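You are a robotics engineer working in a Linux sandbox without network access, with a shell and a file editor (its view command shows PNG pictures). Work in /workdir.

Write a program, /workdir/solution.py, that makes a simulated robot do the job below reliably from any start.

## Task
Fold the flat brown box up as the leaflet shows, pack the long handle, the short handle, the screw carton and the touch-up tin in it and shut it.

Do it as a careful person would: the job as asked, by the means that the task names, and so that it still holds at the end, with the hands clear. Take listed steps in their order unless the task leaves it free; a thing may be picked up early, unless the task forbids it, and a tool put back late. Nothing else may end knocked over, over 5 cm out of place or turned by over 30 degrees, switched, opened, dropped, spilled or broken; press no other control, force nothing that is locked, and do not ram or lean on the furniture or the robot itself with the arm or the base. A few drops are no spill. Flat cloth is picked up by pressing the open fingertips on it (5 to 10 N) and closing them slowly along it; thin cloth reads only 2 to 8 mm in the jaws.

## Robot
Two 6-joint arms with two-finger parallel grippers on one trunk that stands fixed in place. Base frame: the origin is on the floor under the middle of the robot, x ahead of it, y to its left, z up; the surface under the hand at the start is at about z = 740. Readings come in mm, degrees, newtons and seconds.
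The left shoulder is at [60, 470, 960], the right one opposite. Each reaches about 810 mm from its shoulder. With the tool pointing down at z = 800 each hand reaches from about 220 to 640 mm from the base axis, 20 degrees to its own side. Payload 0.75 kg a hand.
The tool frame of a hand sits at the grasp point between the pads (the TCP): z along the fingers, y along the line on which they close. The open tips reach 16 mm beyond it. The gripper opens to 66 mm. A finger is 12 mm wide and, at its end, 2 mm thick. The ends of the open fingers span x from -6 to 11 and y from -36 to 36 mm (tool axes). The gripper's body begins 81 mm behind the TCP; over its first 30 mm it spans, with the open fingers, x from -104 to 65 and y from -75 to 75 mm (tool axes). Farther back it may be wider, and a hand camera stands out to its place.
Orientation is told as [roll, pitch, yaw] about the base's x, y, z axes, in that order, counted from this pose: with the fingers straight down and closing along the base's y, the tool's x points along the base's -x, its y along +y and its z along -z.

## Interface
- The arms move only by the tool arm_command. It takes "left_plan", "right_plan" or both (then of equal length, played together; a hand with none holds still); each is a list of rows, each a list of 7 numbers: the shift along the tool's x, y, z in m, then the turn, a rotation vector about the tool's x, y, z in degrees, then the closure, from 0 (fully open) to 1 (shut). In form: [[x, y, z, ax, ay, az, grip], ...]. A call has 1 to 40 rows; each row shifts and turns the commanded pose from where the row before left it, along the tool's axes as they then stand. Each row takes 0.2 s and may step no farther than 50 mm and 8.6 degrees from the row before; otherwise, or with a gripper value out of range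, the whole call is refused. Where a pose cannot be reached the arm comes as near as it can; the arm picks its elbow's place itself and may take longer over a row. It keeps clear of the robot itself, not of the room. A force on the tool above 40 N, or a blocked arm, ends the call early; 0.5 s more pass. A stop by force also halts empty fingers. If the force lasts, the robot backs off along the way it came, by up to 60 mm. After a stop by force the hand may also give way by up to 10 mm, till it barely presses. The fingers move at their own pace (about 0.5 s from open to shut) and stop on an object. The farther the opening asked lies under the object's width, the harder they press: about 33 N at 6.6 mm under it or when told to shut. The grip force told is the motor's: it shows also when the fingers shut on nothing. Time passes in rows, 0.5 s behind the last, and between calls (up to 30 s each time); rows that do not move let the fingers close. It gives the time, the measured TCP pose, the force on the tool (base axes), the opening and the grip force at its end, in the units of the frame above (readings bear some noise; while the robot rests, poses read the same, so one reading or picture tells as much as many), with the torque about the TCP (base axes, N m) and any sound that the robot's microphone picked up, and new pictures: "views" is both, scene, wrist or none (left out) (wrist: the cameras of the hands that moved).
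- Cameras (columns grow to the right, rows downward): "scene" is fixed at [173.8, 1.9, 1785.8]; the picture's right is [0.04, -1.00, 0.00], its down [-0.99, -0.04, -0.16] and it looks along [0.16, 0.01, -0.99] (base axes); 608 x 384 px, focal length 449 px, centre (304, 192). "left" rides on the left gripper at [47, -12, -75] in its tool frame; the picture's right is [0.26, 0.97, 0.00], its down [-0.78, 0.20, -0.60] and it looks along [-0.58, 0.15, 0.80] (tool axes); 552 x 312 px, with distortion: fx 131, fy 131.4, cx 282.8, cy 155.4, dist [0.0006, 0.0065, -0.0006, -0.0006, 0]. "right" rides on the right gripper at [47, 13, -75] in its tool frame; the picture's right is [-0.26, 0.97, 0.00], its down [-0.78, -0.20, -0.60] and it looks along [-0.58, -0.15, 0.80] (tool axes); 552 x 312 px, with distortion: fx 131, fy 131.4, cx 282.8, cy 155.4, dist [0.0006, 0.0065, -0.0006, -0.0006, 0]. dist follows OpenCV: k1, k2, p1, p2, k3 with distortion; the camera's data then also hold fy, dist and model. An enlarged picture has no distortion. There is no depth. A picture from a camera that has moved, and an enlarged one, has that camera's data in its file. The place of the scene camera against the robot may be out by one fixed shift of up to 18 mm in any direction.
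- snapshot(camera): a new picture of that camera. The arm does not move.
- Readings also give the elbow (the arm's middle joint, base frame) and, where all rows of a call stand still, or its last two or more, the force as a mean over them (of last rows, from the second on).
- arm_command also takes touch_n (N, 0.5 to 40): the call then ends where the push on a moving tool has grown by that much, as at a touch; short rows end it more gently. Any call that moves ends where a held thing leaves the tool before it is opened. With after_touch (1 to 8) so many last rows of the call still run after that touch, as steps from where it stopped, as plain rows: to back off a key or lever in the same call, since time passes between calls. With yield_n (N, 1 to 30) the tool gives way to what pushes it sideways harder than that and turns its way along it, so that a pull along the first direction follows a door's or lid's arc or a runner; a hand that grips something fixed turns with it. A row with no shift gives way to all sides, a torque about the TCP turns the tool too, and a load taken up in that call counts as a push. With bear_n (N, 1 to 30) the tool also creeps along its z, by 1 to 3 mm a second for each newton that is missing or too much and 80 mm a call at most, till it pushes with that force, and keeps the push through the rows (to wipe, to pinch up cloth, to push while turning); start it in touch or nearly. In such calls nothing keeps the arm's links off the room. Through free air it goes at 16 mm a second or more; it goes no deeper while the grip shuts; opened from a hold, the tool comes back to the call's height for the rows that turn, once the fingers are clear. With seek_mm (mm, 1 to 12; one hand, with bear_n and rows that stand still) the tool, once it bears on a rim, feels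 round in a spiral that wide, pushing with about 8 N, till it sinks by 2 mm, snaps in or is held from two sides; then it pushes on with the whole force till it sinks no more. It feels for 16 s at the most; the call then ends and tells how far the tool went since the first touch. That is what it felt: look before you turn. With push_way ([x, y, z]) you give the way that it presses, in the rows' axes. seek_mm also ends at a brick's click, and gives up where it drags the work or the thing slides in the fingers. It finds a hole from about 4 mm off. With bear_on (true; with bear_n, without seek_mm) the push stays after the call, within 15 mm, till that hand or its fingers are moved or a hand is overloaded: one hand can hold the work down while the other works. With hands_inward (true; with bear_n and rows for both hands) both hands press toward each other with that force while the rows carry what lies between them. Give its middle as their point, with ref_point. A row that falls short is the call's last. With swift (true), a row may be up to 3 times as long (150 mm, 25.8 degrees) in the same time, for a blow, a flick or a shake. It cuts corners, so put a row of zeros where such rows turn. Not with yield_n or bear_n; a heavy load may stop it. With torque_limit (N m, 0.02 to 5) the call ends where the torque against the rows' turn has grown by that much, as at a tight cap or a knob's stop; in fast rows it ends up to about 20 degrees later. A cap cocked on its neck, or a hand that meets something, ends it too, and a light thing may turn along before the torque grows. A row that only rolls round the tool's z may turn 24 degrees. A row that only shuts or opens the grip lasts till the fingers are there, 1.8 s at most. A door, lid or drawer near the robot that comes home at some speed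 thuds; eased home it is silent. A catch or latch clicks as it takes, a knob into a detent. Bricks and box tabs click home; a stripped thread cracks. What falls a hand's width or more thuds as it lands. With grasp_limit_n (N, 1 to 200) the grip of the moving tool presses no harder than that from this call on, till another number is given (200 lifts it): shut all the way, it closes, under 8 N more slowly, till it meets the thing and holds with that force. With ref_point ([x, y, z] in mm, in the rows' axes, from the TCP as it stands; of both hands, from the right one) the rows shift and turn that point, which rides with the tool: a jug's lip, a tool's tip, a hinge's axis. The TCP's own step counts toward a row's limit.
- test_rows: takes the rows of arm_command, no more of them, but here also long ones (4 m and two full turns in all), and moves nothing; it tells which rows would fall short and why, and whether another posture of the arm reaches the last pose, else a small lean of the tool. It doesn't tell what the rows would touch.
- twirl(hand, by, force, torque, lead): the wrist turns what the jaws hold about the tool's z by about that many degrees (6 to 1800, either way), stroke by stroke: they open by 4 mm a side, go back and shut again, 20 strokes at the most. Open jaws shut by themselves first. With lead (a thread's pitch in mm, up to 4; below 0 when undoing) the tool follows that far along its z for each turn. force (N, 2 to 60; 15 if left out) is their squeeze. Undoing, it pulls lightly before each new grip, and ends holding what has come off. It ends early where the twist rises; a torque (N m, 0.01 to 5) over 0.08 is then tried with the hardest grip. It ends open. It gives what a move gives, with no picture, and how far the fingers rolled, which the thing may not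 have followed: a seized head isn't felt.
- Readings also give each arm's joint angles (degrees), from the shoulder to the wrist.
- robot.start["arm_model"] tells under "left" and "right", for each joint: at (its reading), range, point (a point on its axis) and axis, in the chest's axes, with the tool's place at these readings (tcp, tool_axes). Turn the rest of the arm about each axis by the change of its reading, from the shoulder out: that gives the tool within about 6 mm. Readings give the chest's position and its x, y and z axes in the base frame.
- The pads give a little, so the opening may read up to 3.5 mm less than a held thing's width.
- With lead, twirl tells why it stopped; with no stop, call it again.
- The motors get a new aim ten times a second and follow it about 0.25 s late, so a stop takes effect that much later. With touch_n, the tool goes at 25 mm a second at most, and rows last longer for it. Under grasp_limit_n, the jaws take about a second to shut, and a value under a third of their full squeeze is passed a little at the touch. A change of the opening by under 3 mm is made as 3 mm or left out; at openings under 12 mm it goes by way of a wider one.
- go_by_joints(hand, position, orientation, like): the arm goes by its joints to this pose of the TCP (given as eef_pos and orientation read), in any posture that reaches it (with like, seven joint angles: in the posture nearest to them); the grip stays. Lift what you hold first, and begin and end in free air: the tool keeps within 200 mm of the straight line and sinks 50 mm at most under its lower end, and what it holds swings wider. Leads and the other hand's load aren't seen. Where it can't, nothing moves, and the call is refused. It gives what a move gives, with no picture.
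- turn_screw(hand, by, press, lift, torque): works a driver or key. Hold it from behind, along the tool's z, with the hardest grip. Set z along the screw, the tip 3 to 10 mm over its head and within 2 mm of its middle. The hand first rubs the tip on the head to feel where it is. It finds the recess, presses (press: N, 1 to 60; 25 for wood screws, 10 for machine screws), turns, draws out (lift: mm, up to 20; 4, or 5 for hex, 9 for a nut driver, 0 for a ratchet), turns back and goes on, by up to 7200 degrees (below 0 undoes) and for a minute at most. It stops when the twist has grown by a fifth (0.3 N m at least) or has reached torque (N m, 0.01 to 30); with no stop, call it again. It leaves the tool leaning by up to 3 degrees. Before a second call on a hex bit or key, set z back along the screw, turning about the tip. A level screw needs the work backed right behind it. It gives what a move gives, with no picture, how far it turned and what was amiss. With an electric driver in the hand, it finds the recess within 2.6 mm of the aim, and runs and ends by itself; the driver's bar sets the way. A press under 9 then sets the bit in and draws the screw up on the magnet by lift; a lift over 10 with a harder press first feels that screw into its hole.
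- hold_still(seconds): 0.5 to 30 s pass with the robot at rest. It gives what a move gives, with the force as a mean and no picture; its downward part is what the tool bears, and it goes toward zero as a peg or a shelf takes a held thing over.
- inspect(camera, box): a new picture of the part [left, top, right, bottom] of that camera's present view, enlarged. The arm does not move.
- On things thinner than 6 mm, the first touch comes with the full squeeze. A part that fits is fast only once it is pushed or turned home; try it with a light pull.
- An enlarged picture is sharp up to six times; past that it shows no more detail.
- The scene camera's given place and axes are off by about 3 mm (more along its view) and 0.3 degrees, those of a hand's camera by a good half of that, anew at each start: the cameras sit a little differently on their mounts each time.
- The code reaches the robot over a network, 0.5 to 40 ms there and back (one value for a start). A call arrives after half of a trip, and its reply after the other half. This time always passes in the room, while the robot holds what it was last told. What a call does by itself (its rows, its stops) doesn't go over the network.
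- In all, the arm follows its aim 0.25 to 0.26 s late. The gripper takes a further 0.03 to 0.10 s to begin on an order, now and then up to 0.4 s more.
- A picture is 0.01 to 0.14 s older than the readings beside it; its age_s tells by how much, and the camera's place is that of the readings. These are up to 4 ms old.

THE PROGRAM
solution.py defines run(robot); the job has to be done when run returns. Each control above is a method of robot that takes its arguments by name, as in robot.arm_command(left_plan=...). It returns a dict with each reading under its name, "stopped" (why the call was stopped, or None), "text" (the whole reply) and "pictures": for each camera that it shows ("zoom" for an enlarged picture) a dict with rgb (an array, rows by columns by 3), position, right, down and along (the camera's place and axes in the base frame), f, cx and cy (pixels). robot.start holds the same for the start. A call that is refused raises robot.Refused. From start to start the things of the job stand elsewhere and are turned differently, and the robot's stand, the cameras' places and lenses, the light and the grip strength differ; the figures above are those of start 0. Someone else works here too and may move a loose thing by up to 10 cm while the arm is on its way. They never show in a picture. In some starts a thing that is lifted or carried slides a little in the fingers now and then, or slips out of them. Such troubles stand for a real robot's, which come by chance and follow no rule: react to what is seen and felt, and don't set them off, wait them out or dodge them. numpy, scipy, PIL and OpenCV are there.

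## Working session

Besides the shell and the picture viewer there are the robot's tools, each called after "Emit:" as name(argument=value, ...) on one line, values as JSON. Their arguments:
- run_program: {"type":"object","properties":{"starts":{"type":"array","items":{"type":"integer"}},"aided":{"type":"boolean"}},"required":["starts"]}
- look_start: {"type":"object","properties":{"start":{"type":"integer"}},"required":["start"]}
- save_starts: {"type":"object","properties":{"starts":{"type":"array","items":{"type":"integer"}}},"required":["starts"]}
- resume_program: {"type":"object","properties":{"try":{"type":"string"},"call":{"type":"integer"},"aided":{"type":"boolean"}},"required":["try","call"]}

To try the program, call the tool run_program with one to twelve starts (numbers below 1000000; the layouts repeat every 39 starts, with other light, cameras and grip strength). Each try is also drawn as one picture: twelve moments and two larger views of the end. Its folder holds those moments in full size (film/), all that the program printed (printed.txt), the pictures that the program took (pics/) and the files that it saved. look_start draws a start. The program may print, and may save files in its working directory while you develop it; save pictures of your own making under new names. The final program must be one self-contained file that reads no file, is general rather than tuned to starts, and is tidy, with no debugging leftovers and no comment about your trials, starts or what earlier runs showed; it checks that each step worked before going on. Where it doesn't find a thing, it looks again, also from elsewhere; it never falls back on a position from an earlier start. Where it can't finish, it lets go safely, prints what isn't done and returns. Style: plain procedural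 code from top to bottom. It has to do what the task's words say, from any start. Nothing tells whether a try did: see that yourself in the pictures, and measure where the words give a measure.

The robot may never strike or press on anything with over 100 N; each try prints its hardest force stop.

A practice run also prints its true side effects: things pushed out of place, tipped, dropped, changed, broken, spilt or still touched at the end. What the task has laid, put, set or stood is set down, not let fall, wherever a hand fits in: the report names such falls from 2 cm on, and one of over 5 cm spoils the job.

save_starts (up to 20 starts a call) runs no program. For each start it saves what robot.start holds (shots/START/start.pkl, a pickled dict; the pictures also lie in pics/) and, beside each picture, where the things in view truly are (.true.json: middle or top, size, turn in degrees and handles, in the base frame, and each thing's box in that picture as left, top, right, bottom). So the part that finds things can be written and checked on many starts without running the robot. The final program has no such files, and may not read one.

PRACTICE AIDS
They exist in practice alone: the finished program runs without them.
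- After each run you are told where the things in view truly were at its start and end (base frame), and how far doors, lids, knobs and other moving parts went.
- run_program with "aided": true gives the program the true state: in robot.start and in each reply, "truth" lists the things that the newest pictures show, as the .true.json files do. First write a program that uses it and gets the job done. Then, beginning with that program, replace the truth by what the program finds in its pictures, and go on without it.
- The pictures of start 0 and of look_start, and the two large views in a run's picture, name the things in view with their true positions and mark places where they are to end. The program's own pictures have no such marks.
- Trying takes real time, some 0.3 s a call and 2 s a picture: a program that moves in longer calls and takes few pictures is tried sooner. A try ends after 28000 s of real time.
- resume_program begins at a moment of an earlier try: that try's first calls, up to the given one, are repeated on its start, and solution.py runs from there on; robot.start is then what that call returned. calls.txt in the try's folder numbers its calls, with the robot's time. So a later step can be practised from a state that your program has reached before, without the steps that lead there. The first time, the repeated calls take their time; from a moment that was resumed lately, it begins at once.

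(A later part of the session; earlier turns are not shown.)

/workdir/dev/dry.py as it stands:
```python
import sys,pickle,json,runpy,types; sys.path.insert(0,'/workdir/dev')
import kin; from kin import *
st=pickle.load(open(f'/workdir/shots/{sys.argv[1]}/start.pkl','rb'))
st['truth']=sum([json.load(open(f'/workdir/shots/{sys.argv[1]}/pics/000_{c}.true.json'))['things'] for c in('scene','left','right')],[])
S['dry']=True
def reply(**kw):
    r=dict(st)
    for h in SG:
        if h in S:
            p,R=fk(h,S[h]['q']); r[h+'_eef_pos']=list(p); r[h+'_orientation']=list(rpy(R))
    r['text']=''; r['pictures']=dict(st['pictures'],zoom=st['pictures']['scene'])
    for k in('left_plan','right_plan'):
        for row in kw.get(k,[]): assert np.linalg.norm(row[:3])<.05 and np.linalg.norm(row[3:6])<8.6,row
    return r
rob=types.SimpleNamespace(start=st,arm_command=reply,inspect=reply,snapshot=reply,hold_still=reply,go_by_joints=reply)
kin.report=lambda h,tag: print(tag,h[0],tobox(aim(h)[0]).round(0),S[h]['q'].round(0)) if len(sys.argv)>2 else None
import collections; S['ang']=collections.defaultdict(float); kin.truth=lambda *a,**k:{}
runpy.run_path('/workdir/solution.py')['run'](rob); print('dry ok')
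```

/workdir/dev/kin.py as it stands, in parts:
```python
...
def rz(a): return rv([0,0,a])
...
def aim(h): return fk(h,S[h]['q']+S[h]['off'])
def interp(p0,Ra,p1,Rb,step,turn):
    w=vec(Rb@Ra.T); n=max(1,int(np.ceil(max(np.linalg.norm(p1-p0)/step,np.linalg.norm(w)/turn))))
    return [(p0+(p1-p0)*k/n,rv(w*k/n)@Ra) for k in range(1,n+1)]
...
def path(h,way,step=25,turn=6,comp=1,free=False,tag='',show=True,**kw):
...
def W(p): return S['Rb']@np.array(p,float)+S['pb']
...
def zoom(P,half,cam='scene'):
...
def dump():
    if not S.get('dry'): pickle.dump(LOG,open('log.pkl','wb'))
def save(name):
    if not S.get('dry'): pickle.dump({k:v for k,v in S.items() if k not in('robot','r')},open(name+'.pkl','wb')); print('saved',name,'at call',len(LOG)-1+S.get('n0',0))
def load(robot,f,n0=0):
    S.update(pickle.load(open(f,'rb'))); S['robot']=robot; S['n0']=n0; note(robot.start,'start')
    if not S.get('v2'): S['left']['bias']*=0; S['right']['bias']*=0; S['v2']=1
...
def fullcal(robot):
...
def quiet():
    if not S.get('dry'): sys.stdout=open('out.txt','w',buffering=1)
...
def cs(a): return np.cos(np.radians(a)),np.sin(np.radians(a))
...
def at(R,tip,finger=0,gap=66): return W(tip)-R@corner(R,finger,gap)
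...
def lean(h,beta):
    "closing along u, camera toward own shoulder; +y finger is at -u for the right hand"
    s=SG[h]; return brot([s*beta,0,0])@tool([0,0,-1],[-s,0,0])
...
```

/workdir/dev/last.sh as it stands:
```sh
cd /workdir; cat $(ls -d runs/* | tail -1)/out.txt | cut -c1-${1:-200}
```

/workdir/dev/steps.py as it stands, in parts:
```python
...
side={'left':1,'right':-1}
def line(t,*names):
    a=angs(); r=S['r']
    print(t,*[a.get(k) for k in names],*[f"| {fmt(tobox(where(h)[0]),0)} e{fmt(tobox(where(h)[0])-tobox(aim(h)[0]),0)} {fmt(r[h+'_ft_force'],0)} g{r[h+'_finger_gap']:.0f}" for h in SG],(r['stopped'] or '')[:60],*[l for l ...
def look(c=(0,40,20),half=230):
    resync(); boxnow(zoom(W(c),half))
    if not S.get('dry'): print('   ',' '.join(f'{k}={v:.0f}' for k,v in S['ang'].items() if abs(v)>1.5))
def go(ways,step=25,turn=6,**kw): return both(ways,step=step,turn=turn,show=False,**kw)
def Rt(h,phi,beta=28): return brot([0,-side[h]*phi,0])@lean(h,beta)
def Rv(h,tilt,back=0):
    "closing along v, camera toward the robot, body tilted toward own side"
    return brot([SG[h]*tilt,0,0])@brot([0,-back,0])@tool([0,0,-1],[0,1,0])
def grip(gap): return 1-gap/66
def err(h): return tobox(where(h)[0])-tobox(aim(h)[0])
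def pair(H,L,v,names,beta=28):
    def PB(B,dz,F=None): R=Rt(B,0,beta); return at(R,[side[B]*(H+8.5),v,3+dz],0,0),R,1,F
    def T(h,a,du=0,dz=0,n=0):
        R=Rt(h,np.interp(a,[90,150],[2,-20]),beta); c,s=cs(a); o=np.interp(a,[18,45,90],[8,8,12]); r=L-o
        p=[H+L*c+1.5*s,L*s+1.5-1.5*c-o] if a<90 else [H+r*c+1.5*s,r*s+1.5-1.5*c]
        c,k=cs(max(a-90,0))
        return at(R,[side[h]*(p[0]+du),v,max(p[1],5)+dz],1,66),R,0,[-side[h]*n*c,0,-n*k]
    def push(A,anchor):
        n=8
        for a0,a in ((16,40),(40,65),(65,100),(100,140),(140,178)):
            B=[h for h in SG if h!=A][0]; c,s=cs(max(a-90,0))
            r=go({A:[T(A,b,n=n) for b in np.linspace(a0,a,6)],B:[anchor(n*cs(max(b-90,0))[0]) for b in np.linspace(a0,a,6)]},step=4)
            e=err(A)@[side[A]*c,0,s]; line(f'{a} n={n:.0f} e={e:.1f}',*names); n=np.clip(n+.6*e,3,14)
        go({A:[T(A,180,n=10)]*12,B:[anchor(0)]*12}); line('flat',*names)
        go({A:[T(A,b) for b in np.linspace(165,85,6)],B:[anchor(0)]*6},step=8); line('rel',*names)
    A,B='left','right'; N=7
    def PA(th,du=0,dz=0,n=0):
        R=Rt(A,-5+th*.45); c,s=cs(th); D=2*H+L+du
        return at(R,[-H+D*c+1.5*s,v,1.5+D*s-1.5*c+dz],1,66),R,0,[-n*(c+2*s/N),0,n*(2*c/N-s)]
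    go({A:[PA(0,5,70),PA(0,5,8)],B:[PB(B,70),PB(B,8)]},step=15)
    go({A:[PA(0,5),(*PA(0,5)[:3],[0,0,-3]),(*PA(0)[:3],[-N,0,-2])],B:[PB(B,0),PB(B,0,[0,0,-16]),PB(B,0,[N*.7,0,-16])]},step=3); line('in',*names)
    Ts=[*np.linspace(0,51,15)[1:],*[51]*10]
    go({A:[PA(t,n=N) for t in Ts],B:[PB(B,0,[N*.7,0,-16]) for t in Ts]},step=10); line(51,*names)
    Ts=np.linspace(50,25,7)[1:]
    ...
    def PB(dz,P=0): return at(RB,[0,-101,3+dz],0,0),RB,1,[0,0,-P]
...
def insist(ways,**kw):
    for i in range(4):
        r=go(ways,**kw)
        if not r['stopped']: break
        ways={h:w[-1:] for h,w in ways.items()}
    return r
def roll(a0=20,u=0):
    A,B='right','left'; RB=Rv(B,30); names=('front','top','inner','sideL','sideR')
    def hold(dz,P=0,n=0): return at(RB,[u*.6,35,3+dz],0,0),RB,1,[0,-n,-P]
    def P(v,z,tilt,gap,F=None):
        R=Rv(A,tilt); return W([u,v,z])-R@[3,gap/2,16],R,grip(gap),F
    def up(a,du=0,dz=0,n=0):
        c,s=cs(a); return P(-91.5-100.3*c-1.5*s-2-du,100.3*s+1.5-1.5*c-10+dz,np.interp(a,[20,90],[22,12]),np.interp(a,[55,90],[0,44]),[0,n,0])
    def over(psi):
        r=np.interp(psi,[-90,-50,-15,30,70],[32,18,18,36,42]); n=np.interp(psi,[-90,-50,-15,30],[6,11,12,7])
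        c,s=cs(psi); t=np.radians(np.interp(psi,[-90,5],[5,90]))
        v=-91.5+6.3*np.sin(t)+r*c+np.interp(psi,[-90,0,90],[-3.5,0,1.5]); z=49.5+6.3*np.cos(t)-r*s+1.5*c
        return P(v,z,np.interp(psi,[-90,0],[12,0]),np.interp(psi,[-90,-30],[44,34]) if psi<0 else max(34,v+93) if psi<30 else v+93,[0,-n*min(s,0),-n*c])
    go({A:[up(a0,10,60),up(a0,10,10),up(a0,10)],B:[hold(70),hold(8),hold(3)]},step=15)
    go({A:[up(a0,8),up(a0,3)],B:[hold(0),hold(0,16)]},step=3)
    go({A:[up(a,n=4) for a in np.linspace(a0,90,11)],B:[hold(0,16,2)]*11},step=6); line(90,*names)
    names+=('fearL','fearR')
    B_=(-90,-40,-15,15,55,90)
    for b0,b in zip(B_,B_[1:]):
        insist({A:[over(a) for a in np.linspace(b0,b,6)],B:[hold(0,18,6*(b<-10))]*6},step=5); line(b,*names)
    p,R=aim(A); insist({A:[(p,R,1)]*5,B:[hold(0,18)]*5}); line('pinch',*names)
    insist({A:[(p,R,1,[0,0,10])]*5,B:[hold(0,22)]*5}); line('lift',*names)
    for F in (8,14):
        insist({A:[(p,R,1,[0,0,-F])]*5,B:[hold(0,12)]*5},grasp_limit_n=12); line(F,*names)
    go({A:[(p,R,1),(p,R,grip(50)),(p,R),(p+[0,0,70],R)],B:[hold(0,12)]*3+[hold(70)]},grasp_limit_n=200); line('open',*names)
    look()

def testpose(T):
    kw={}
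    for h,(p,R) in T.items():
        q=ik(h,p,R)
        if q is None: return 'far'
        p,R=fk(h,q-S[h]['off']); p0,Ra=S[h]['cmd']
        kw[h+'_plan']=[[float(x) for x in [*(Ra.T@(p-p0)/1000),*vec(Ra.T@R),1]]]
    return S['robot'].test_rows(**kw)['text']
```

Emit:
resume_program(try="040_start3", call=88, aided=true)

```text
start 3: the program ran to its end; ended at 262 s after 14 calls; force stops 0; side effects: none; picture: runs/046_start3/film.png
truly, at the start (base frame, mm): flat brown box middle [390.0, 8.0, 741.0], turned -2.0 degrees; long handle middle [390.0, -291.0, 748.0], turned 86.0 degrees; flat brown box inside top [390.0, 10.0, 743.0], turned -2.0 degrees; short handle middle [464.0, -269.0, 748.0], turned -97.0 degrees; screw carton middle [571.0, -197.0, 750.0], turned -23.0 degrees; touch-up tin middle [543.0, -325.0, 751.0], turned 74.0 degrees; flat brown box left side middle [264.0, 12.0, 741.0], turned to 0.0 degrees (shut 90.0, open 0.0); flat brown box left front ear middle [260.0, -105.0, 741.0], turned to -0.0 degrees (shut 90.0, open 0.0); flat brown box left back ear middle [268.0, 127.0, 741.0], turned to 0.0 degrees (shut 90.0, open 0.0); flat brown box front wall middle [386.0, -108.0, 741.0], turned to -0.0 degrees (shut 90.0, open 0.0); flat brown box wall top middle [385.0, -135.0, 741.0], turned to -0.0 degrees (shut 90.0, open 0.0); flat brown box back wall middle [393.0, 124.0, 741.0], turned to -0.0 degrees (shut 90.0, open 0.0); flat brown box inner wall middle [384.0, -162.0, 741.0], turned to 0.0 degrees (shut 90.0, open 0.0); flat brown box right side middle [515.0, 4.0, 741.0], turned to 0.0 degrees (shut 90.0, open 0.0); flat brown box left lid wing middle [281.0, 241.0, 741.0], turned to 0.0 degrees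 (shut 90.0, open 0.0); flat brown box right front ear middle [511.0, -113.0, 741.0], turned to -0.0 degrees (shut 90.0, open 0.0)
truly, at the end (base frame, mm): flat brown box middle [393.0, 14.0, 741.0], turned -3.0 degrees; long handle middle [390.0, -291.0, 748.0], turned 86.0 degrees; flat brown box inside top [393.0, 15.0, 743.0], turned -3.0 degrees; short handle middle [464.0, -269.0, 748.0], turned -97.0 degrees; screw carton middle [571.0, -197.0, 750.0], turned -23.0 degrees; touch-up tin middle [543.0, -325.0, 751.0], turned 74.0 degrees; flat brown box left back ear middle [320.0, 109.0, 768.0], turned to 81.3 degrees (shut 90.0, open 0.0); flat brown box inner wall middle [385.0, -151.0, 770.0], turned to 0.0 degrees (shut 90.0, open 0.0); flat brown box left side middle [289.0, 18.0, 766.0], turned to 84.7 degrees (shut 90.0, open 0.0); flat brown box wall top middle [387.0, -126.0, 760.0], turned to 0.2 degrees (shut 90.0, open 0.0); flat brown box right front ear middle [465.0, -83.0, 769.0], turned to 78.9 degrees (shut 90.0, open 0.0); flat brown box back wall middle [398.0, 129.0, 742.0], turned to 1.3 degrees (shut 90.0, open 0.0); flat brown box front wall middle [388.0, -100.0, 750.0], turned to 21.3 degrees (shut 90.0, open 0.0); flat brown box right back ear middle [475.0, 102.0, 769.0], turned to 81.5 degrees (shut 90.0, open 0.0); flat brown box left front ear middle [314.0, -74.0, 768.0], turned to 84.8 degrees (shut 90.0, open 0.0); flat brown box right side middle [497.0, 9.0, 765.0], turned to 82.7 degrees (shut 90.0, open 0.0)
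truly, parts that move: flat brown box left side turns from 90 (shut) to 0 (open) degrees: 0 at the start, 0 to 84.7 on the way, 84.7 at the end; flat brown box left front ear turns from 90 (shut) to 0 (open) degrees: -0 at the start, -0 to 84.8 on the way, 84.8 at the end; flat brown box left back ear turns from 90 (shut) to 0 (open) degrees: 0 at the start, 0 to 81.3 on the way, 81.3 at the end; flat brown box front wall turns from 90 (shut) to 0 (open) degrees: -0 at the start, -0 to 21.3 on the way, 21.3 at the end; flat brown box wall top turns from 90 (shut) to 0 (open) degrees: -0 at the start, -0 to 0.2 on the way, 0.2 at the end; flat brown box back wall turns from 90 (shut) to 0 (open) degrees: -0 at the start, -0 to 1.3 on the way, 1.3 at the end; flat brown box inner wall turns from 90 (shut) to 0 (open) degrees: 0 at the start, 0 to 0 on the way, 0 at the end; flat brown box right side turns from 90 (shut) to 0 (open) degrees: 0 at the start, 0 to 82.7 on the way, 82.7 at the end
```

```bash
sh /workdir/dev/last.sh 420
```

```text
50 0 -65 0 22 every row is in reach
50 0 -65 10 22 every row is in reach
50 0 -65 20 22 every row is in reach
60 -10 -65 0 22 every row is in reach
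60 -10 -65 10 22 every row is in reach
50 0 -65 0 35 every row is in reach
50 0 -65 10 35 every row is in reach
50 0 -65 0 45 every row is in reach
30 0 -65 10 35 every row is in reach
30 0 -65 20 35 every row is in reach
70 0 -70 0 22 every row is in reach
70 0 -70 0 35 every row is in reach
-50 10 60 -10 30 far
-50 20 60 -10 30 far
-60 15 70 0 35 every row is in reach
```

```bash
cd /workdir; python3 - <<'E'
s=open('dev/steps.py').read()
i=s.index("def roll(");j=s.index("def testpose")
s=s[:i]+'''def roll(a0=20,u=45,rs=(32,24,24,36,42),ub=-62):
    A,B='right','left'; RB=Rt(B,8,25); names=('front','top','inner','sideL','sideR')
    def hold(dz,P=0,n=0): return at(RB,[-15,45,3+dz],0,0),RB,1,[0,-n,-P]
    def P(v,z,tilt,gap,F=None):
        R=Rv(A,tilt); return W([u,v,z])-R@[3,gap/2,16],R,grip(gap),F
    def up(a,du=0,dz=0,n=0):
        c,s=cs(a); return P(-91.5-100.3*c-1.5*s-2-du,100.3*s+1.5-1.5*c-10+dz,np.interp(a,[20,90],[22,12]),np.interp(a,[55,90],[0,44]),[0,n,0])
    def over(psi):
        r=np.interp(psi,[-90,-50,-15,30,70],rs); n=np.interp(psi,[-90,-50,-15,30],[6,9,9,7])
        c,s=cs(psi); t=np.radians(np.interp(psi,[-90,5],[5,80]))
        v=-91.5+6.3*np.sin(t)+r*c+np.interp(psi,[-90,0,90],[-3.5,0,1.5]); z=49.5+6.3*np.cos(t)-r*s+1.5*c
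        return P(v,z,np.interp(psi,[-90,0],[12,0]),np.interp(psi,[-90,-30],[44,34]) if psi<0 else max(34,v+93) if psi<30 else v+93,[0,-n*min(s,0),-n*c])
    go({A:[up(a0,10,60),up(a0,10,10),up(a0,10)],B:[hold(70),hold(8),hold(3)]},step=15)
    go({A:[up(a0,8),up(a0,3)],B:[hold(0),hold(0,16)]},step=3)
    go({A:[up(a,n=4) for a in np.linspace(a0,90,11)],B:[hold(0,16,2)]*11},step=6); line(90,*names)
    B_=(-90,-40,-15,15,55,90)
    for b0,b in zip(B_,B_[1:]):
        insist({A:[over(a) for a in np.linspace(b0,b,6)],B:[hold(0,18,6*(b<-10))]*6},step=5); line(b,*names)
    p,R=aim(A); insist({A:[(p,R,1)]*5,B:[hold(0,18)]*5}); line('pinch',*names)
    if S['r'][A+'_finger_gap']>11: insist({A:[(p,R,1,[0,0,10])]*5,B:[hold(0,22)]*5}); line('lift',*names)
    insist({A:[(p,R,1)]*3,B:[hold(0,10),hold(0),hold(70)]},step=15); save('pinch')
    ridge(p,R,ub)
def ridge(p,R,ub=-62):
    A,B='right','left'; RL=Rt(B,10,22); names=('front','top','inner','sideL','sideR')
    L=lambda dz,F=0:(at(RL,[ub,-83,53+dz],0,0),RL,1,[0,0,-F])
    insist({A:[(p,R,1)]*2,B:[L(20),L(5)]},step=15); line('over',*names)
    zoom(W([0,-60,30]),130)
    insist({A:[(p,R,1)]*3,B:[L(0),L(0,10),L(0,10)]},step=3,grasp_limit_n=12); line('10',*names)
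    for F in (16,22,28,34):
        r=go({A:[(p,R,1,[0,0,-8])]*4,B:[L(0,F)]*4}); line(F,*names)
        if r['stopped'] or 'click' in r['text']: break
    go({B:[L(0),L(30)]}); line('off',*names)
    go({A:[(p,R,1),(p,R,grip(50)),(p,R),(p+[0,0,70],R)]},grasp_limit_n=200); line('open',*names)
    look()
'''+s[j:]
open('dev/steps.py','w').write(s)
E
cat > solution.py <<'E'
import sys; sys.path.insert(0,'/workdir/dev')
from steps import *
def run(robot):
    quiet()
    if S.get('dry'): fullcal(robot)
    else: load(robot,'/workdir/runs/040_start3/fb.pkl',88)
    roll(); save('roll')
    dump()
E
python3 dev/dry.py 3 | tail -1
```

```text
dry ok
```

Emit:
resume_program(try="040_start3", call=88, aided=true)

```text
start 3: the program ran to its end; ended at 298 s after 19 calls; force stops 0; side effects: none; picture: runs/047_start3/film.png
truly, at the start (base frame, mm): flat brown box middle [390.0, 8.0, 741.0], turned -2.0 degrees; long handle middle [390.0, -291.0, 748.0], turned 86.0 degrees; flat brown box inside top [390.0, 10.0, 743.0], turned -2.0 degrees; short handle middle [464.0, -269.0, 748.0], turned -97.0 degrees; screw carton middle [571.0, -197.0, 750.0], turned -23.0 degrees; touch-up tin middle [543.0, -325.0, 751.0], turned 74.0 degrees; flat brown box left side middle [264.0, 12.0, 741.0], turned to 0.0 degrees (shut 90.0, open 0.0); flat brown box left front ear middle [260.0, -105.0, 741.0], turned to -0.0 degrees (shut 90.0, open 0.0); flat brown box left back ear middle [268.0, 127.0, 741.0], turned to 0.0 degrees (shut 90.0, open 0.0); flat brown box front wall middle [386.0, -108.0, 741.0], turned to -0.0 degrees (shut 90.0, open 0.0); flat brown box wall top middle [385.0, -135.0, 741.0], turned to -0.0 degrees (shut 90.0, open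 0.0); flat brown box back wall middle [393.0, 124.0, 741.0], turned to -0.0 degrees (shut 90.0, open 0.0); flat brown box inner wall middle [384.0, -162.0, 741.0], turned to 0.0 degrees (shut 90.0, open 0.0); flat brown box right side middle [515.0, 4.0, 741.0], turned to 0.0 degrees (shut 90.0, open 0.0); flat brown box left lid wing middle [281.0, 241.0, 741.0], turned to 0.0 degrees (shut 90.0, open 0.0); flat brown box right front ear middle [511.0, -113.0, 741.0], turned to -0.0 degrees (shut 90.0, open 0.0)
truly, at the end (base frame, mm): flat brown box middle [395.0, 11.0, 741.0], turned -2.0 degrees; long handle middle [390.0, -291.0, 748.0], turned 86.0 degrees; flat brown box inside top [396.0, 13.0, 743.0], turned -2.0 degrees; short handle middle [464.0, -269.0, 748.0], turned -97.0 degrees; screw carton middle [571.0, -197.0, 750.0], turned -23.0 degrees; touch-up tin middle [543.0, -325.0, 751.0], turned 74.0 degrees; flat brown box wall top middle [392.0, -77.0, 790.0], turned to 80.6 degrees (shut 90.0, open 0.0); flat brown box left front ear middle [320.0, -74.0, 766.0], turned to 89.6 degrees (shut 90.0, open 0.0); flat brown box right front ear middle [465.0, -80.0, 766.0], turned to 89.6 degrees (shut 90.0, open 0.0); flat brown box inner wall middle [392.0, -73.0, 767.0], turned to 98.4 degrees (shut 90.0, open 0.0); flat brown box front wall middle [392.0, -80.0, 766.0], turned to 89.5 degrees (shut 90.0, open 0.0); flat brown box left side middle [294.0, 15.0, 766.0], turned to 88.8 degrees (shut 90.0, open 0.0); flat brown box right side middle [497.0, 8.0, 766.0], turned to 88.8 degrees (shut 90.0, open 0.0); flat brown box left back ear middle [323.0, 106.0, 766.0], turned to 81.3 degrees (shut 90.0, open 0.0); flat brown box right back ear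 middle [474.0, 101.0, 766.0], turned to 81.5 degrees (shut 90.0, open 0.0); flat brown box back wall middle [400.0, 127.0, 742.0], turned to 1.5 degrees (shut 90.0, open 0.0)
truly, parts that move: flat brown box left side turns from 90 (shut) to 0 (open) degrees: 0 at the start, 0 to 88.8 on the way, 88.8 at the end; flat brown box left front ear turns from 90 (shut) to 0 (open) degrees: -0 at the start, -0 to 108.6 on the way, 89.6 at the end; flat brown box left back ear turns from 90 (shut) to 0 (open) degrees: 0 at the start, 0 to 81.3 on the way, 81.3 at the end; flat brown box front wall turns from 90 (shut) to 0 (open) degrees: -0 at the start, -0 to 92 on the way, 89.5 at the end; flat brown box wall top turns from 90 (shut) to 0 (open) degrees: -0 at the start, -0 to 82.2 on the way, 80.6 at the end; flat brown box back wall turns from 90 (shut) to 0 (open) degrees: -0 at the start, -0 to 1.5 on the way, 1.5 at the end; flat brown box inner wall turns from 90 (shut) to 0 (open) degrees: 0 at the start, 0 to 123.6 on the way, 98.4 at the end; flat brown box right side turns from 90 (shut) to 0 (open) degrees: 0 at the start, 0 to 88.8 on the way, 88.8 at the end
```

```bash
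sh /workdir/dev/last.sh 220
```

```text
90 84.0 8.2 7.3 83.9 80.0 | [-16 46 22] e[1 1 1] [-6 10 29] g0 | [46 -118 106] e[-2 2 3] [-9 -10 2] g44 
-40 92.0 41.9 12.8 83.4 79.8 | [-16 46 22] e[1 1 1] [-4 14 31] g0 | [42 -85 83] e[-6 5 -2] [-8 -10 6] g37 
-15 91.5 40.4 45.5 83.4 80.9 | [-16 45 22] e[1 1 1] [-3 13 30] g0 | [42 -79 70] e[-6 2 -5] [-10 -11 8] g34 
15 90.9 43.5 72.5 84.0 83.9 | [-16 45 22] e[1 1 1] [-6 5 31] g0 | [46 -75 54] e[-2 -1 -6] [-5 -5 6] g40 
55 88.8 40.0 106.0 85.6 85.6 | [-16 45 22] e[2 1 1] [3 -2 25] g0 | [47 -79 34] e[-1 -2 -0] [-7 -8 6] g32 
90 90.6 51.5 123.6 87.5 87.5 | [-16 45 22] e[2 1 1] [0 2 32] g0 | [47 -88 30] e[-1 0 6] [4 6 -1] g10 
pinch 90.6 58.0 121.3 87.7 87.7 | [-16 45 22] e[2 1 1] [-1 2 31] g0 | [47 -89 30] e[-1 -1 6] [5 5 -2] g8 
saved pinch at call 99
over 90.5 58.9 120.4 87.9 87.9 | [-69 -84 72] e[-4 0 -4] [-2 3 4] g0 | [48 -89 31] e[0 -0 6] [6 6 -3] g8 
10 90.5 60.1 119.3 88.0 88.0 | [-69 -85 71] e[-4 -1 1] [-1 4 21] g0 | [49 -89 30] e[1 -1 6] [9 9 -1] g8 
16 89.8 74.0 106.2 88.5 88.5 | [-68 -84 70] e[-3 0 -0] [1 1 25] g0 | [49 -89 29] e[1 -1 4] [4 4 13] g9 
22 89.6 81.6 98.9 88.8 88.8 | [-69 -84 70] e[-3 1 -1] [-0 2 32] g0 | [49 -90 28] e[1 -1 3] [3 4 12] g9  heard: click, click
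off 89.6 82.2 98.3 88.8 88.8 | [-68 -84 97] e[-3 0 -4] [0 0 -5] g0 | [49 -89 28] e[1 -1 3] [2 3 13] g9 
open 89.5 80.6 98.4 88.8 88.8 | [-68 -85 99] e[-3 -1 -2] [0 -1 -4] g0 | [48 -90 93] e[0 -2 -1] [-2 -3 -6] g50 
   box [395.3  11.4 740. ] -2.06 res 0.7
    sideL=89 sideR=89 bearR=82 bearL=81 fearL=90 fearR=90 front=90 top=81 inner=98
saved roll at call 107
```

```bash
cd /workdir
python3 - <<'E'
s=open('dev/steps.py').read()
s=s.replace("def pair(H,L,v,names,beta=28):","def pair(H,L,v,names,beta=28,tray=False):")
i=s.index("    A,B='left','right'; N=7"); j=s.index("    look()\n    A,B='right','left'")
old=s[i:j]
new='''    if tray:
        A,B='right','left'; RB=Rt(B,4,20)
        def hold(dz,P=0): return at(RB,[-H-9,v+30,3+dz],0,0),RB,1,[0,0,-P]
        def G(th,gap=0,dz=0):
            R=Rt(A,-th*.75,beta); c,s=cs(th); r,z=204.5,24
            return W([-103+r*c-z*s,20,r*s+z*c+dz])-R@[3,0,16],R,grip(gap)
        go({A:[G(0,44,70),G(0,44,35),G(0,44)],B:[hold(70),hold(8),hold(0)]},step=15)
        go({A:[G(0,44),G(0),G(0)],B:[hold(0,16)]*3},step=15); line('grip',*names)
        Ts=[*np.linspace(0,52,12)[1:]]
        go({A:[G(t) for t in Ts+[52]*8],B:[hold(0,16)]*19},step=12); line('up',*names); zoom(W([0,100,80]),260)
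        go({A:[G(t) for t in Ts[-2::-1]]+[G(0),G(0,40),G(0,40,70)],B:[hold(np.interp(t,[0,25],[12,0]),np.interp(t,[20,40],[0,16])) for t in Ts[-2::-1]]+[hold(20),hold(60),hold(70)]},step=12)
        go({B:[PB(B,70)]})
    else:
'''+''.join('    '+l+'\n' for l in old.splitlines())
s=s[:i]+new+s[j:]
s+='''
def carry(x,y,yaw=0):
    A='right'; R=Rv(A,0); G=lambda gap,dz=0:(W([0,-88,22+dz])-R@[3,0,16],R,grip(gap))
    go({A:[G(44,60),G(44),G(0),G(0),G(0)]},step=15)
    S['Rb'],S['pb']=rz(yaw),np.array([x,y,740.]); R=Rv(A,0)
    go({A:[G(0),G(0),G(44),G(44,60)]},step=12); look()
'''
s=s.replace("def look(c=(0,40,20),half=230)","def look(c=(0,100,20),half=260)")
open('dev/steps.py','w').write(s)
E
cat > solution.py <<'E'
import sys; sys.path.insert(0,'/workdir/dev')
from steps import *
def run(robot):
    quiet()
    if S.get('dry'): fullcal(robot)
    else: load(robot,'/workdir/runs/047_start3/roll.pkl',107)
    go({'left':[(W([-60,150,130]),lean('left',20))]})
    carry(390,-50); save('carry')
    pair(97,39.3,200,('wingL','wingR','lid','back'),beta=32,tray=True); save('wings')
    dump()
E
python3 dev/dry.py 3 | tail -1
```

```text
grip None None None None | [106 202 21] e[0 -0 0] [0 0 -0] g66 | [-96 198 37] e[0 -0 -0] [-1 -1 -0] g66 Traceback (most recent call last):
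  File "/workdir/dev/dry.py", line 18, in <module>
    runpy.run_path('/workdir/solution.py')['run'](rob); print('dry ok')
    ~~~~~~~~~~~~~~~~~~~~~~~~~~~~~~~~~~~~~~~~~~~~~^^^^^
  File "/workdir/solution.py", line 9, in run
    pair(97,39.3,200,('wingL','wingR','lid','back'),beta=32,tray=True); save('wings')
    ~~~~^^^^^^^^^^^^^^^^^^^^^^^^^^^^^^^^^^^^^^^^^^^^^^^^^^^^^^^^^^^^^^
  File "/workdir/dev/steps.py", line 63, in pair
    go({A:[G(t) for t in Ts+[56]*10],B:[PB(B,0,[0,0,-16])]*21},step=12); line('up',*names)
    ~~^^^^^^^^^^^^^^^^^^^^^^^^^^^^^^^^^^^^^^^^^^^^^^^^^^^^^^^^^^^^^^^^^
  File "/workdir/dev/steps.py", line 9, in go
    def go(ways,step=25,turn=6,**kw): return both(ways,step=step,turn=turn,show=False,**kw)
                                             ~~~~^^^^^^^^^^^^^^^^^^^^^^^^^^^^^^^^^^^^^^^^^^
  File "/workdir/dev/kin.py", line 219, in both
    if q is None or ((q-A['off']<LO+1)|(q-A['off']>HI-1)).any(): dump(); raise RuntimeError(f'unreachable {h} {tag} {a} {q}')
                                                                         ^^^^^^^^^^^^^^^^^^^^^^^^^^^^^^^^^^^^^^^^^^^^^^^^^^^^
RuntimeError: unreachable right  [352.41560623 148.30567654 916.42084555] None
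```

```bash
cd /workdir; python3 - <<'E'
s=open('dev/steps.py').read()
s=s.replace("beta=28,tray=False):","beta=28):")
i=s.index("    if tray:"); j=s.index("    else:\n        A,B='left','right'; N=7"); k=s.index("    look()\n    A,B='right','left'")
body=s[j:k].split('\n',1)[1]
s=s[:i]+''.join(l[4:]+'\n' for l in body.splitlines())+s[k:]
s+='''
def U(h,point,phi=0,beta=25,finger=0,gap=0,F=None):
    "closing along u; leans further if needed"
    while True:
        R=Rt(h,phi,beta); p=at(R,point,finger*side[h],gap)
        if np.linalg.norm(p-199.7*R[:,2]-[60,470*side[h],960])<585 or beta>55: return p,R,grip(gap),F
        beta+=1
def book(s,H,v,vg,names):
    A,B='right','left'
    hold=lambda dz,P=0:U(B,[s*(H+9),v,3+dz],-s*4,20,F=[0,0,-P])
    def G(th,gap=0,dz=0):
        c,k=cs(th); r,z=204.5,20
        return U(A,[s*(103-r*c+z*k),vg,r*k+z*c+dz],s*th*.7,25,gap=gap)
    go({A:[G(0,44,70),G(0,44,35),G(0,44)],B:[hold(70),hold(8),hold(0)]},step=15)
    go({A:[G(0,44),G(0),G(0)],B:[hold(0,16)]*3},step=15); line('grip',*names)
    Ts=[*np.linspace(0,54,12)[1:]]
    go({A:[G(t) for t in Ts+[54]*8],B:[hold(0,16)]*19},step=12); line('up',*names); zoom(W([0,100,80]),260)
    go({A:[G(t) for t in Ts[-2::-1]]+[G(0),G(0,40),G(0,40,70)],B:[hold(np.interp(t,[0,25],[12,0]),np.interp(t,[20,40],[0,16])) for t in Ts[-2::-1]]+[hold(20),hold(60),hold(70)]},step=12)
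    look()
def overfold(s,H,L,v,names,a0=16):
    A,B=('right','left') if s<0 else ('left','right')
    def T(a,du=0,dz=0,n=0):
        c,k=cs(a); o=np.interp(a,[18,45,90],[8,8,12]); r=L-o
        p=[H+L*c+1.5*k,L*k+1.5-1.5*c-o] if a<90 else [H+r*c+1.5*k,r*k+1.5-1.5*c]
        c,k=cs(max(a-90,0))
        return U(A,[s*(p[0]+du),v,max(p[1],5)+dz],-s*np.interp(a,[90,150],[2,-20]),28,s,66,[-s*n*c,0,-n*k])
    if s<0: anchor=lambda n=0,dz=0,P=16:U(B,[H+8.5,v,3+dz],0,28,F=[-.6*n,0,-P])
    else: anchor=lambda n=0,dz=0,P=16:U(B,[-H,v,16+dz],2,28,gap=0 if P else 44,F=[.8*n,0,-P/2])
    go({A:[T(a0,9,70),T(a0,9,8)],B:[anchor(0,70,0),anchor(0,8,0)]},step=15)
    go({A:[T(a0,9),T(a0,9),T(a0,2)],B:[anchor(0,0,0),anchor(),anchor()]},step=3); line('in',*names)
    n=8
    for b0,a in ((a0,40),(40,65),(65,100),(100,140),(140,178)):
        c,k=cs(max(a-90,0)); As=np.linspace(b0,a,6)
        go({A:[T(b,n=n) for b in As],B:[anchor(n*cs(max(b-90,0))[0]) for b in As]},step=4)
        e=err(A)@[s*c,0,k]; line(f'{a} n={n:.0f} e={e:.1f}',*names); n=np.clip(n+.6*e,3,14)
    go({A:[T(180,n=10)]*12,B:[anchor()]*12}); line('flat',*names)
    go({A:[T(b) for b in np.linspace(165,85,6)],B:[anchor()]*6},step=8); line('rel',*names)
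    go({A:[T(85,20),T(85,20,60)],B:[anchor(0,0,0),anchor(0,70,0)]},step=10)
    look()
def wings():
    names=('wingL','wingR','lid','back')
    for s in (-1,1):
        book(s,97,225,20,names); overfold(s,97,39.3,200,names); save(f'wing{s}')
'''
open('dev/steps.py','w').write(s)
s=open('solution.py').read()
import re
s=re.sub(r"pair\(.*","wings()",s)
open('solution.py','w').write(s)
E
grep -n "def Rt" dev/steps.py; python3 dev/dry.py 3 | tail -3
```

```text
10:def Rt(h,phi,beta=28): return brot([0,-side[h]*phi,0])@lean(h,beta)
flat None None None None | [33 200 11] e[0 0 0] [0 0 -0] g66 | [-96 200 34] e[0 0 -0] [-1 -1 -0] g66 
rel None None None None | [70 200 48] e[0 0 0] [0 0 -0] g66 | [-96 200 34] e[0 0 -0] [-1 -1 -0] g66 
dry ok
```

```bash
cd /workdir; sed -i 's/R=Rt(h,phi,beta); p=at(R,point,finger/R=brot([0,phi,0])@lean(h,beta); p=at(R,point,finger/; s/hold=lambda dz,P=0:U(B,\[s\*(H+9),v,3+dz\],-s\*4,20/hold=lambda dz,P=0:U(B,[s*(H+9),v,3+dz],s*4,20/' dev/steps.py; python3 dev/dry.py 3 | tail -1
```

```text
dry ok
```

Emit:
resume_program(try="047_start3", call=107, aided=true)

```text
start 3: the program ran to its end; ended at 387 s after 38 calls; force stops 2, the hardest at 50 N; side effects: none; picture: runs/048_start3/film.png
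truly, at the start (base frame, mm): flat brown box middle [390.0, 8.0, 741.0], turned -2.0 degrees; long handle middle [390.0, -291.0, 748.0], turned 86.0 degrees; flat brown box inside top [390.0, 10.0, 743.0], turned -2.0 degrees; short handle middle [464.0, -269.0, 748.0], turned -97.0 degrees; screw carton middle [571.0, -197.0, 750.0], turned -23.0 degrees; touch-up tin middle [543.0, -325.0, 751.0], turned 74.0 degrees; flat brown box left side middle [264.0, 12.0, 741.0], turned to 0.0 degrees (shut 90.0, open 0.0); flat brown box left front ear middle [260.0, -105.0, 741.0], turned to -0.0 degrees (shut 90.0, open 0.0); flat brown box left back ear middle [268.0, 127.0, 741.0], turned to 0.0 degrees (shut 90.0, open 0.0); flat brown box front wall middle [386.0, -108.0, 741.0], turned to -0.0 degrees (shut 90.0, open 0.0); flat brown box wall top middle [385.0, -135.0, 741.0], turned to -0.0 degrees (shut 90.0, open 0.0); flat brown box back wall middle [393.0, 124.0, 741.0], turned to -0.0 degrees (shut 90.0, open 0.0); flat brown box inner wall middle [384.0, -162.0, 741.0], turned to 0.0 degrees (shut 90.0, open 0.0); flat brown box right side middle [515.0, 4.0, 741.0], turned to 0.0 degrees (shut 90.0, open 0.0); flat brown box left lid wing middle [281.0, 241.0, 741.0], turned to 0.0 degrees (shut 90.0, open 0.0); flat brown box right front ear middle [511.0, -113.0, 741.0], turned to -0.0 degrees (shut 90.0, open 0.0)
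truly, at the end (base frame, mm): flat brown box middle [364.0, -54.0, 742.0], turned -2.0 degrees; long handle middle [390.0, -291.0, 748.0], turned 86.0 degrees; flat brown box inside top [364.0, -52.0, 743.0], turned -2.0 degrees; short handle middle [464.0, -269.0, 748.0], turned -97.0 degrees; screw carton middle [571.0, -197.0, 750.0], turned -23.0 degrees; touch-up tin middle [543.0, -325.0, 751.0], turned 74.0 degrees; flat brown box right lid wing middle [481.0, 172.0, 755.0], turned to 44.7 degrees (shut 90.0, open 0.0); flat brown box left lid wing middle [256.0, 179.0, 745.0], turned to 12.1 degrees (shut 90.0, open 0.0); flat brown box lid middle [371.0, 173.0, 741.0], turned to 0.0 degrees (shut 90.0, open 0.0); flat brown box left back ear middle [291.0, 41.0, 766.0], turned to 81.3 degrees (shut 90.0, open 0.0); flat brown box right back ear middle [442.0, 36.0, 766.0], turned to 81.3 degrees (shut 90.0, open 0.0); flat brown box back wall middle [367.0, 62.0, 742.0], turned to -0.0 degrees (shut 90.0, open 0.0); flat brown box lid flap middle [374.0, 279.0, 742.0], turned to 0.3 degrees (shut 90.0, open 0.0); flat brown box right side middle [466.0, -57.0, 766.0], turned to 88.6 degrees (shut 90.0, open 0.0); flat brown box left side middle [262.0, -50.0, 766.0], turned to 88.6 degrees (shut 90.0, open 0.0); flat brown box left front ear middle [288.0, -140.0, 766.0], turned to 89.6 degrees (shut 90.0, open 0.0)
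truly, parts that move: flat brown box left side turns from 90 (shut) to 0 (open) degrees: 0 at the start, 0 to 90.7 on the way, 88.6 at the end; flat brown box left front ear turns from 90 (shut) to 0 (open) degrees: -0 at the start, -0 to 108.6 on the way, 89.6 at the end; flat brown box left back ear turns from 90 (shut) to 0 (open) degrees: 0 at the start, 0 to 81.3 on the way, 81.3 at the end; flat brown box front wall turns from 90 (shut) to 0 (open) degrees: -0 at the start, -0 to 92 on the way, 89.5 at the end; flat brown box wall top turns from 90 (shut) to 0 (open) degrees: -0 at the start, -0 to 82.2 on the way, 79 at the end; flat brown box back wall turns from 90 (shut) to 0 (open) degrees: -0 at the start, -6.6 to 1.7 on the way, -0 at the end; flat brown box inner wall turns from 90 (shut) to 0 (open) degrees: 0 at the start, 0 to 123.6 on the way, 100 at the end; flat brown box right side turns from 90 (shut) to 0 (open) degrees: 0 at the start, 0 to 90.2 on the way, 88.6 at the end
```

```bash
sh /workdir/dev/last.sh 200
```

```text
   box [391.9 -49.1 740. ] -0.04 res 0.6
    sideL=89 sideR=89 bearR=82 bearL=81 fearL=90 fearR=90 front=90 top=79 lid=-2 inner=100
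saved carry at call 111
grip 0.0 1.4 0.0 1.3 | [-108 223 21] e[-1 1 1] [-3 3 29] g0 | [102 16 34] e[0 -5 -4] [-5 -4 3] g2 
114  r tip[88.7 14.5 71.9] e[0.0 0.0 0.0] F[-10 -8 -0] o[1 -2 4] g2.1/30 M[-0.1 -0.3 -0.1] sideL=88.8 sideR=88.5 bearR=81.5 bearL=81.3 back=-0.4 fearL=89.6 fearR=89.7 front=89.5 wingR=1.4 wingL=12.8 t
114  l tip[-106.4 224.6 5.2] e[0.0 0.0 0.0] F[1 -2 4] o[-10 -8 -0] g0.6/1 M[0.0 -0.1 -0.0]  stopped in row 9 (left hand): the force on the tool passed its limit at 50 N (the readings are from after th
up 12.8 1.4 2.4 -0.4 | [-108 223 23] e[0 0 0] [1 -2 4] g1 | [85 15 89] e[0 0 0] [-10 -8 -0] g2 stopped in row 9 (left hand): the force on the tool passed i
116  r tip[28.9 13.1 151.5] e[0.0 0.0 0.0] F[1 2 -2] o[-2 2 7] g2.8/30 M[-0.2 -0.3 -0.2] wingL=39.1 lid=5.1 flap=0.4 box[351 -53 817 -2 41] stopped in row 13 (left hand): the force on the tool passed 
116  l tip[-107.6 224.1 4.8] e[0.0 0.0 0.0] F[-2 2 7] o[1 2 -2] g0.2/1 M[0.1 -0.2 0.1]  stopped in row 13 (left hand): the force on the tool passed its limit at 49 N (the readings are from after the s
   box [333.5 -48.9 740. ] -9.34 res 27.7
    sideL=89 sideR=88 bearR=82 bearL=81 fearL=90 fearR=90 front=90 wingL=39 top=79 lid=5 inner=100
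118  r tip[-111.5 196.8 8.0] e[0.0 0.0 0.0] F[-5 -14 3] o[-7 4 3] g64.6/0 M[-0.2 0.1 0.1] back=1.0 wingL=12.0 lid=-1.0 box[381 -57 741 -3 0] right hand out of reach, approached as far as the arm can: 
118  l tip[101.0 202.5 5.5] e[0.0 0.0 0.0] F[-7 4 3] o[-5 -14 3] g0.0/0 M[0.1 0.1 -0.1]  right hand out of reach, approached as far as the arm can: row 23 (row 23: the arm would meet the robot's body;
in 12.0 1.2 0.0 1.1 | [107 200 22] e[2 -0 1] [3 -1 25] g0 | [-103 202 25] e[1 3 3] [-4 -14 3] g65 
40 n=8 e=-29.4 12.3 1.2 0.0 1.1 | [107 200 22] e[2 -0 1] [4 2 27] g0 | [-65 197 38] e[29 -3 4] [-1 -3 -5] g65 
65 n=3 e=-12.3 12.3 1.2 0.0 1.1 | [107 200 22] e[2 -0 1] [2 0 22] g0 | [-69 200 49] e[12 1 5] [-3 -7 -4] g65 
100 n=3 e=-11.4 12.3 1.2 0.0 1.1 | [107 200 22] e[2 -0 1] [1 1 22] g0 | [-50 198 45] e[11 -2 -2] [7 16 -2] g65 
140 n=3 e=-5.1 12.3 1.2 0.0 1.1 | [108 200 22] e[2 -0 1] [-2 2 22] g0 | [-43 199 46] e[7 -1 -1] [6 15 -4] g65 
178 n=3 e=-2.3 12.3 1.2 0.0 1.1 | [108 200 22] e[2 -0 1] [-5 3 20] g0 | [-43 200 31] e[2 0 -2] [-4 -11 3] g64 
flat 12.3 1.2 0.0 1.1 | [108 200 22] e[2 -0 1] [-5 3 20] g0 | [-43 200 30] e[2 0 -3] [0 -0 15] g64 
rel 12.3 1.2 0.0 1.1 | [108 200 22] e[2 -0 1] [-5 3 21] g0 | [-66 201 49] e[2 2 3] [-9 -18 1] g65 
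   box [382.2 -57.2 740. ] -3.08 res 1.0
    sideL=89 sideR=89 bearR=81 bearL=81 fearL=90 fearR=90 front=90 wingL=12 top=79 inner=100
saved wing-1 at call 128
grip 12.3 0.0 0.0 1.1 | [110 222 21] e[2 -1 1] [-0 -0 23] g0 | [-99 22 40] e[2 2 2] [-0 1 5] g2 
up 12.3 47.0 7.7 -6.6 | [111 221 23] e[4 -2 2] [2 -1 23] g0 | [5 23 183] e[-5 2 -8] [-14 -6 -9] g3 
   box [384.5 -56.1 740. ] -2.91 res 0.7
    sideL=89 sideR=89 bearR=81 bearL=81 fearL=90 fearR=90 front=90 wingR=20 wingL=12 top=79 inner=100
in 12.1 19.8 0.0 -0.0 | [105 197 24] e[2 -3 2] [10 -6 -5] g66 | [-98 197 20] e[-2 -3 -14] [5 8 8] g0 
40 n=8 e=-2.2 12.1 39.6 0.0 -0.0 | [92 195 35] e[-2 -5 1] [14 -5 -5] g66 | [-84 192 20] e[12 -7 -14] [-6 -6 6] g0 
65 n=7 e=1.2 12.1 53.1 0.0 -0.0 | [83 198 45] e[1 -3 2] [15 -4 -4] g66 | [-86 192 20] e[10 -7 -14] [-4 -2 7] g0 
100 n=7 e=-0.2 12.1 85.3 0.0 -0.0 | [60 196 51] e[-1 -5 4] [-4 5 4] g66 | [-87 192 20] e[10 -7 -14] [-4 -3 6] g0 
140 n=7 e=-5.8 12.1 71.5 0.0 -0.0 | [49 200 40] e[-2 -1 -6] [-6 4 2] g66 | [-90 193 20] e[6 -6 -14] [-1 2 4] g0 
178 n=4 e=-3.5 12.1 59.3 0.0 -0.0 | [47 201 30] e[2 1 -4] [4 0 5] g66 | [-94 194 20] e[3 -6 -14] [-1 -7 7] g0 
flat 12.1 59.0 0.0 -0.0 | [47 201 29] e[2 1 -4] [5 -1 14] g65 | [-94 194 20] e[2 -5 -14] [-0 -5 9] g0 
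rel 12.1 44.8 0.0 -0.0 | [69 199 48] e[0 -1 2] [9 -5 -5] g66 | [-94 194 19] e[2 -5 -14] [0 -6 8] g0 
   box [363.6 -53.4 740. ] -1.91 res 0.9
    sideL=89 sideR=89 bearR=81 bearL=81 fearL=90 fearR=90 front=90 wingR=45 wingL=12 top=79 inner=100
saved wing1 at call 145
```

```bash
cd /workdir
python3 - <<'E'
s=open('dev/steps.py').read()
i=s.index("def book(s"); j=s.index("def overfold")
b=s[i:j].replace("B:[hold(0,16)]*3","B:[hold(0,8)]*3").replace("B:[hold(0,16)]*19","B:[hold(4*cs(t)[1],8) for t in Ts+[54]*8]").replace("np.interp(t,[20,40],[0,16])","np.interp(t,[20,40],[0,8])").replace("np.interp(t,[0,25],[12,0])","np.interp(t,[0,25],[14,3])")
s=s[:i]+b+s[j:]
open('dev/steps.py','w').write(s)
E
cat > solution.py <<'E'
import sys; sys.path.insert(0,'/workdir/dev')
from steps import *
def run(robot):
    quiet()
    if S.get('dry'): fullcal(robot); carry(390,-50)
    else: load(robot,'/workdir/runs/048_start3/carry.pkl',111)
    wings()
    dump()
E
python3 dev/dry.py 3 | tail -1
```

```text
dry ok
```

Emit:
resume_program(try="048_start3", call=111, aided=true)

```text
start 3: the program ran to its end; ended at 394 s after 34 calls; force stops 0; side effects: none; picture: runs/049_start3/film.png
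truly, at the start (base frame, mm): flat brown box middle [390.0, 8.0, 741.0], turned -2.0 degrees; long handle middle [390.0, -291.0, 748.0], turned 86.0 degrees; flat brown box inside top [390.0, 10.0, 743.0], turned -2.0 degrees; short handle middle [464.0, -269.0, 748.0], turned -97.0 degrees; screw carton middle [571.0, -197.0, 750.0], turned -23.0 degrees; touch-up tin middle [543.0, -325.0, 751.0], turned 74.0 degrees; flat brown box left side middle [264.0, 12.0, 741.0], turned to 0.0 degrees (shut 90.0, open 0.0); flat brown box left front ear middle [260.0, -105.0, 741.0], turned to -0.0 degrees (shut 90.0, open 0.0); flat brown box left back ear middle [268.0, 127.0, 741.0], turned to 0.0 degrees (shut 90.0, open 0.0); flat brown box front wall middle [386.0, -108.0, 741.0], turned to -0.0 degrees (shut 90.0, open 0.0); flat brown box wall top middle [385.0, -135.0, 741.0], turned to -0.0 degrees (shut 90.0, open 0.0); flat brown box back wall middle [393.0, 124.0, 741.0], turned to -0.0 degrees (shut 90.0, open 0.0); flat brown box inner wall middle [384.0, -162.0, 741.0], turned to 0.0 degrees (shut 90.0, open 0.0); flat brown box right side middle [515.0, 4.0, 741.0], turned to 0.0 degrees (shut 90.0, open 0.0); flat brown box left lid wing middle [281.0, 241.0, 741.0], turned to 0.0 degrees (shut 90.0, open 0.0); flat brown box right front ear middle [511.0, -113.0, 741.0], turned to -0.0 degrees (shut 90.0, open 0.0)
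truly, at the end (base frame, mm): flat brown box middle [392.0, -52.0, 742.0], turned -1.0 degrees; long handle middle [390.0, -291.0, 748.0], turned 86.0 degrees; flat brown box inside top [392.0, -50.0, 743.0], turned -1.0 degrees; short handle middle [464.0, -269.0, 748.0], turned -97.0 degrees; screw carton middle [571.0, -197.0, 750.0], turned -23.0 degrees; touch-up tin middle [543.0, -325.0, 751.0], turned 74.0 degrees; flat brown box right lid wing middle [492.0, 175.0, 760.0], turned to 98.3 degrees (shut 90.0, open 0.0); flat brown box left lid wing middle [301.0, 180.0, 760.0], turned to 92.4 degrees (shut 90.0, open 0.0); flat brown box lid middle [397.0, 174.0, 741.0], turned to 0.0 degrees (shut 90.0, open 0.0); flat brown box left back ear middle [319.0, 42.0, 766.0], turned to 81.3 degrees (shut 90.0, open 0.0); flat brown box right back ear middle [469.0, 39.0, 766.0], turned to 81.4 degrees (shut 90.0, open 0.0); flat brown box back wall middle [395.0, 64.0, 742.0], turned to -0.0 degrees (shut 90.0, open 0.0); flat brown box lid flap middle [400.0, 280.0, 742.0], turned to 0.3 degrees (shut 90.0, open 0.0); flat brown box left side middle [291.0, -50.0, 766.0], turned to 89.4 degrees (shut 90.0, open 0.0); flat brown box right side middle [494.0, -54.0, 766.0], turned to 89.3 degrees (shut 90.0, open 0.0); flat brown box left front ear middle [318.0, -139.0, 766.0], turned to 89.6 degrees (shut 90.0, open 0.0)
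truly, parts that move: flat brown box left side turns from 90 (shut) to 0 (open) degrees: 0 at the start, 0 to 89.4 on the way, 89.4 at the end; flat brown box left front ear turns from 90 (shut) to 0 (open) degrees: -0 at the start, -0 to 90 on the way, 89.6 at the end; flat brown box left back ear turns from 90 (shut) to 0 (open) degrees: 0 at the start, 0 to 81.3 on the way, 81.3 at the end; flat brown box front wall turns from 90 (shut) to 0 (open) degrees: -0 at the start, -0 to 89.8 on the way, 89.5 at the end; flat brown box wall top turns from 90 (shut) to 0 (open) degrees: -0 at the start, -0 to 80.7 on the way, 79 at the end; flat brown box back wall turns from 90 (shut) to 0 (open) degrees: -0 at the start, -5.9 to 1.7 on the way, -0 at the end; flat brown box inner wall turns from 90 (shut) to 0 (open) degrees: 0 at the start, 0 to 100 on the way, 100 at the end; flat brown box right side turns from 90 (shut) to 0 (open) degrees: 0 at the start, 0 to 90.5 on the way, 89.3 at the end
```

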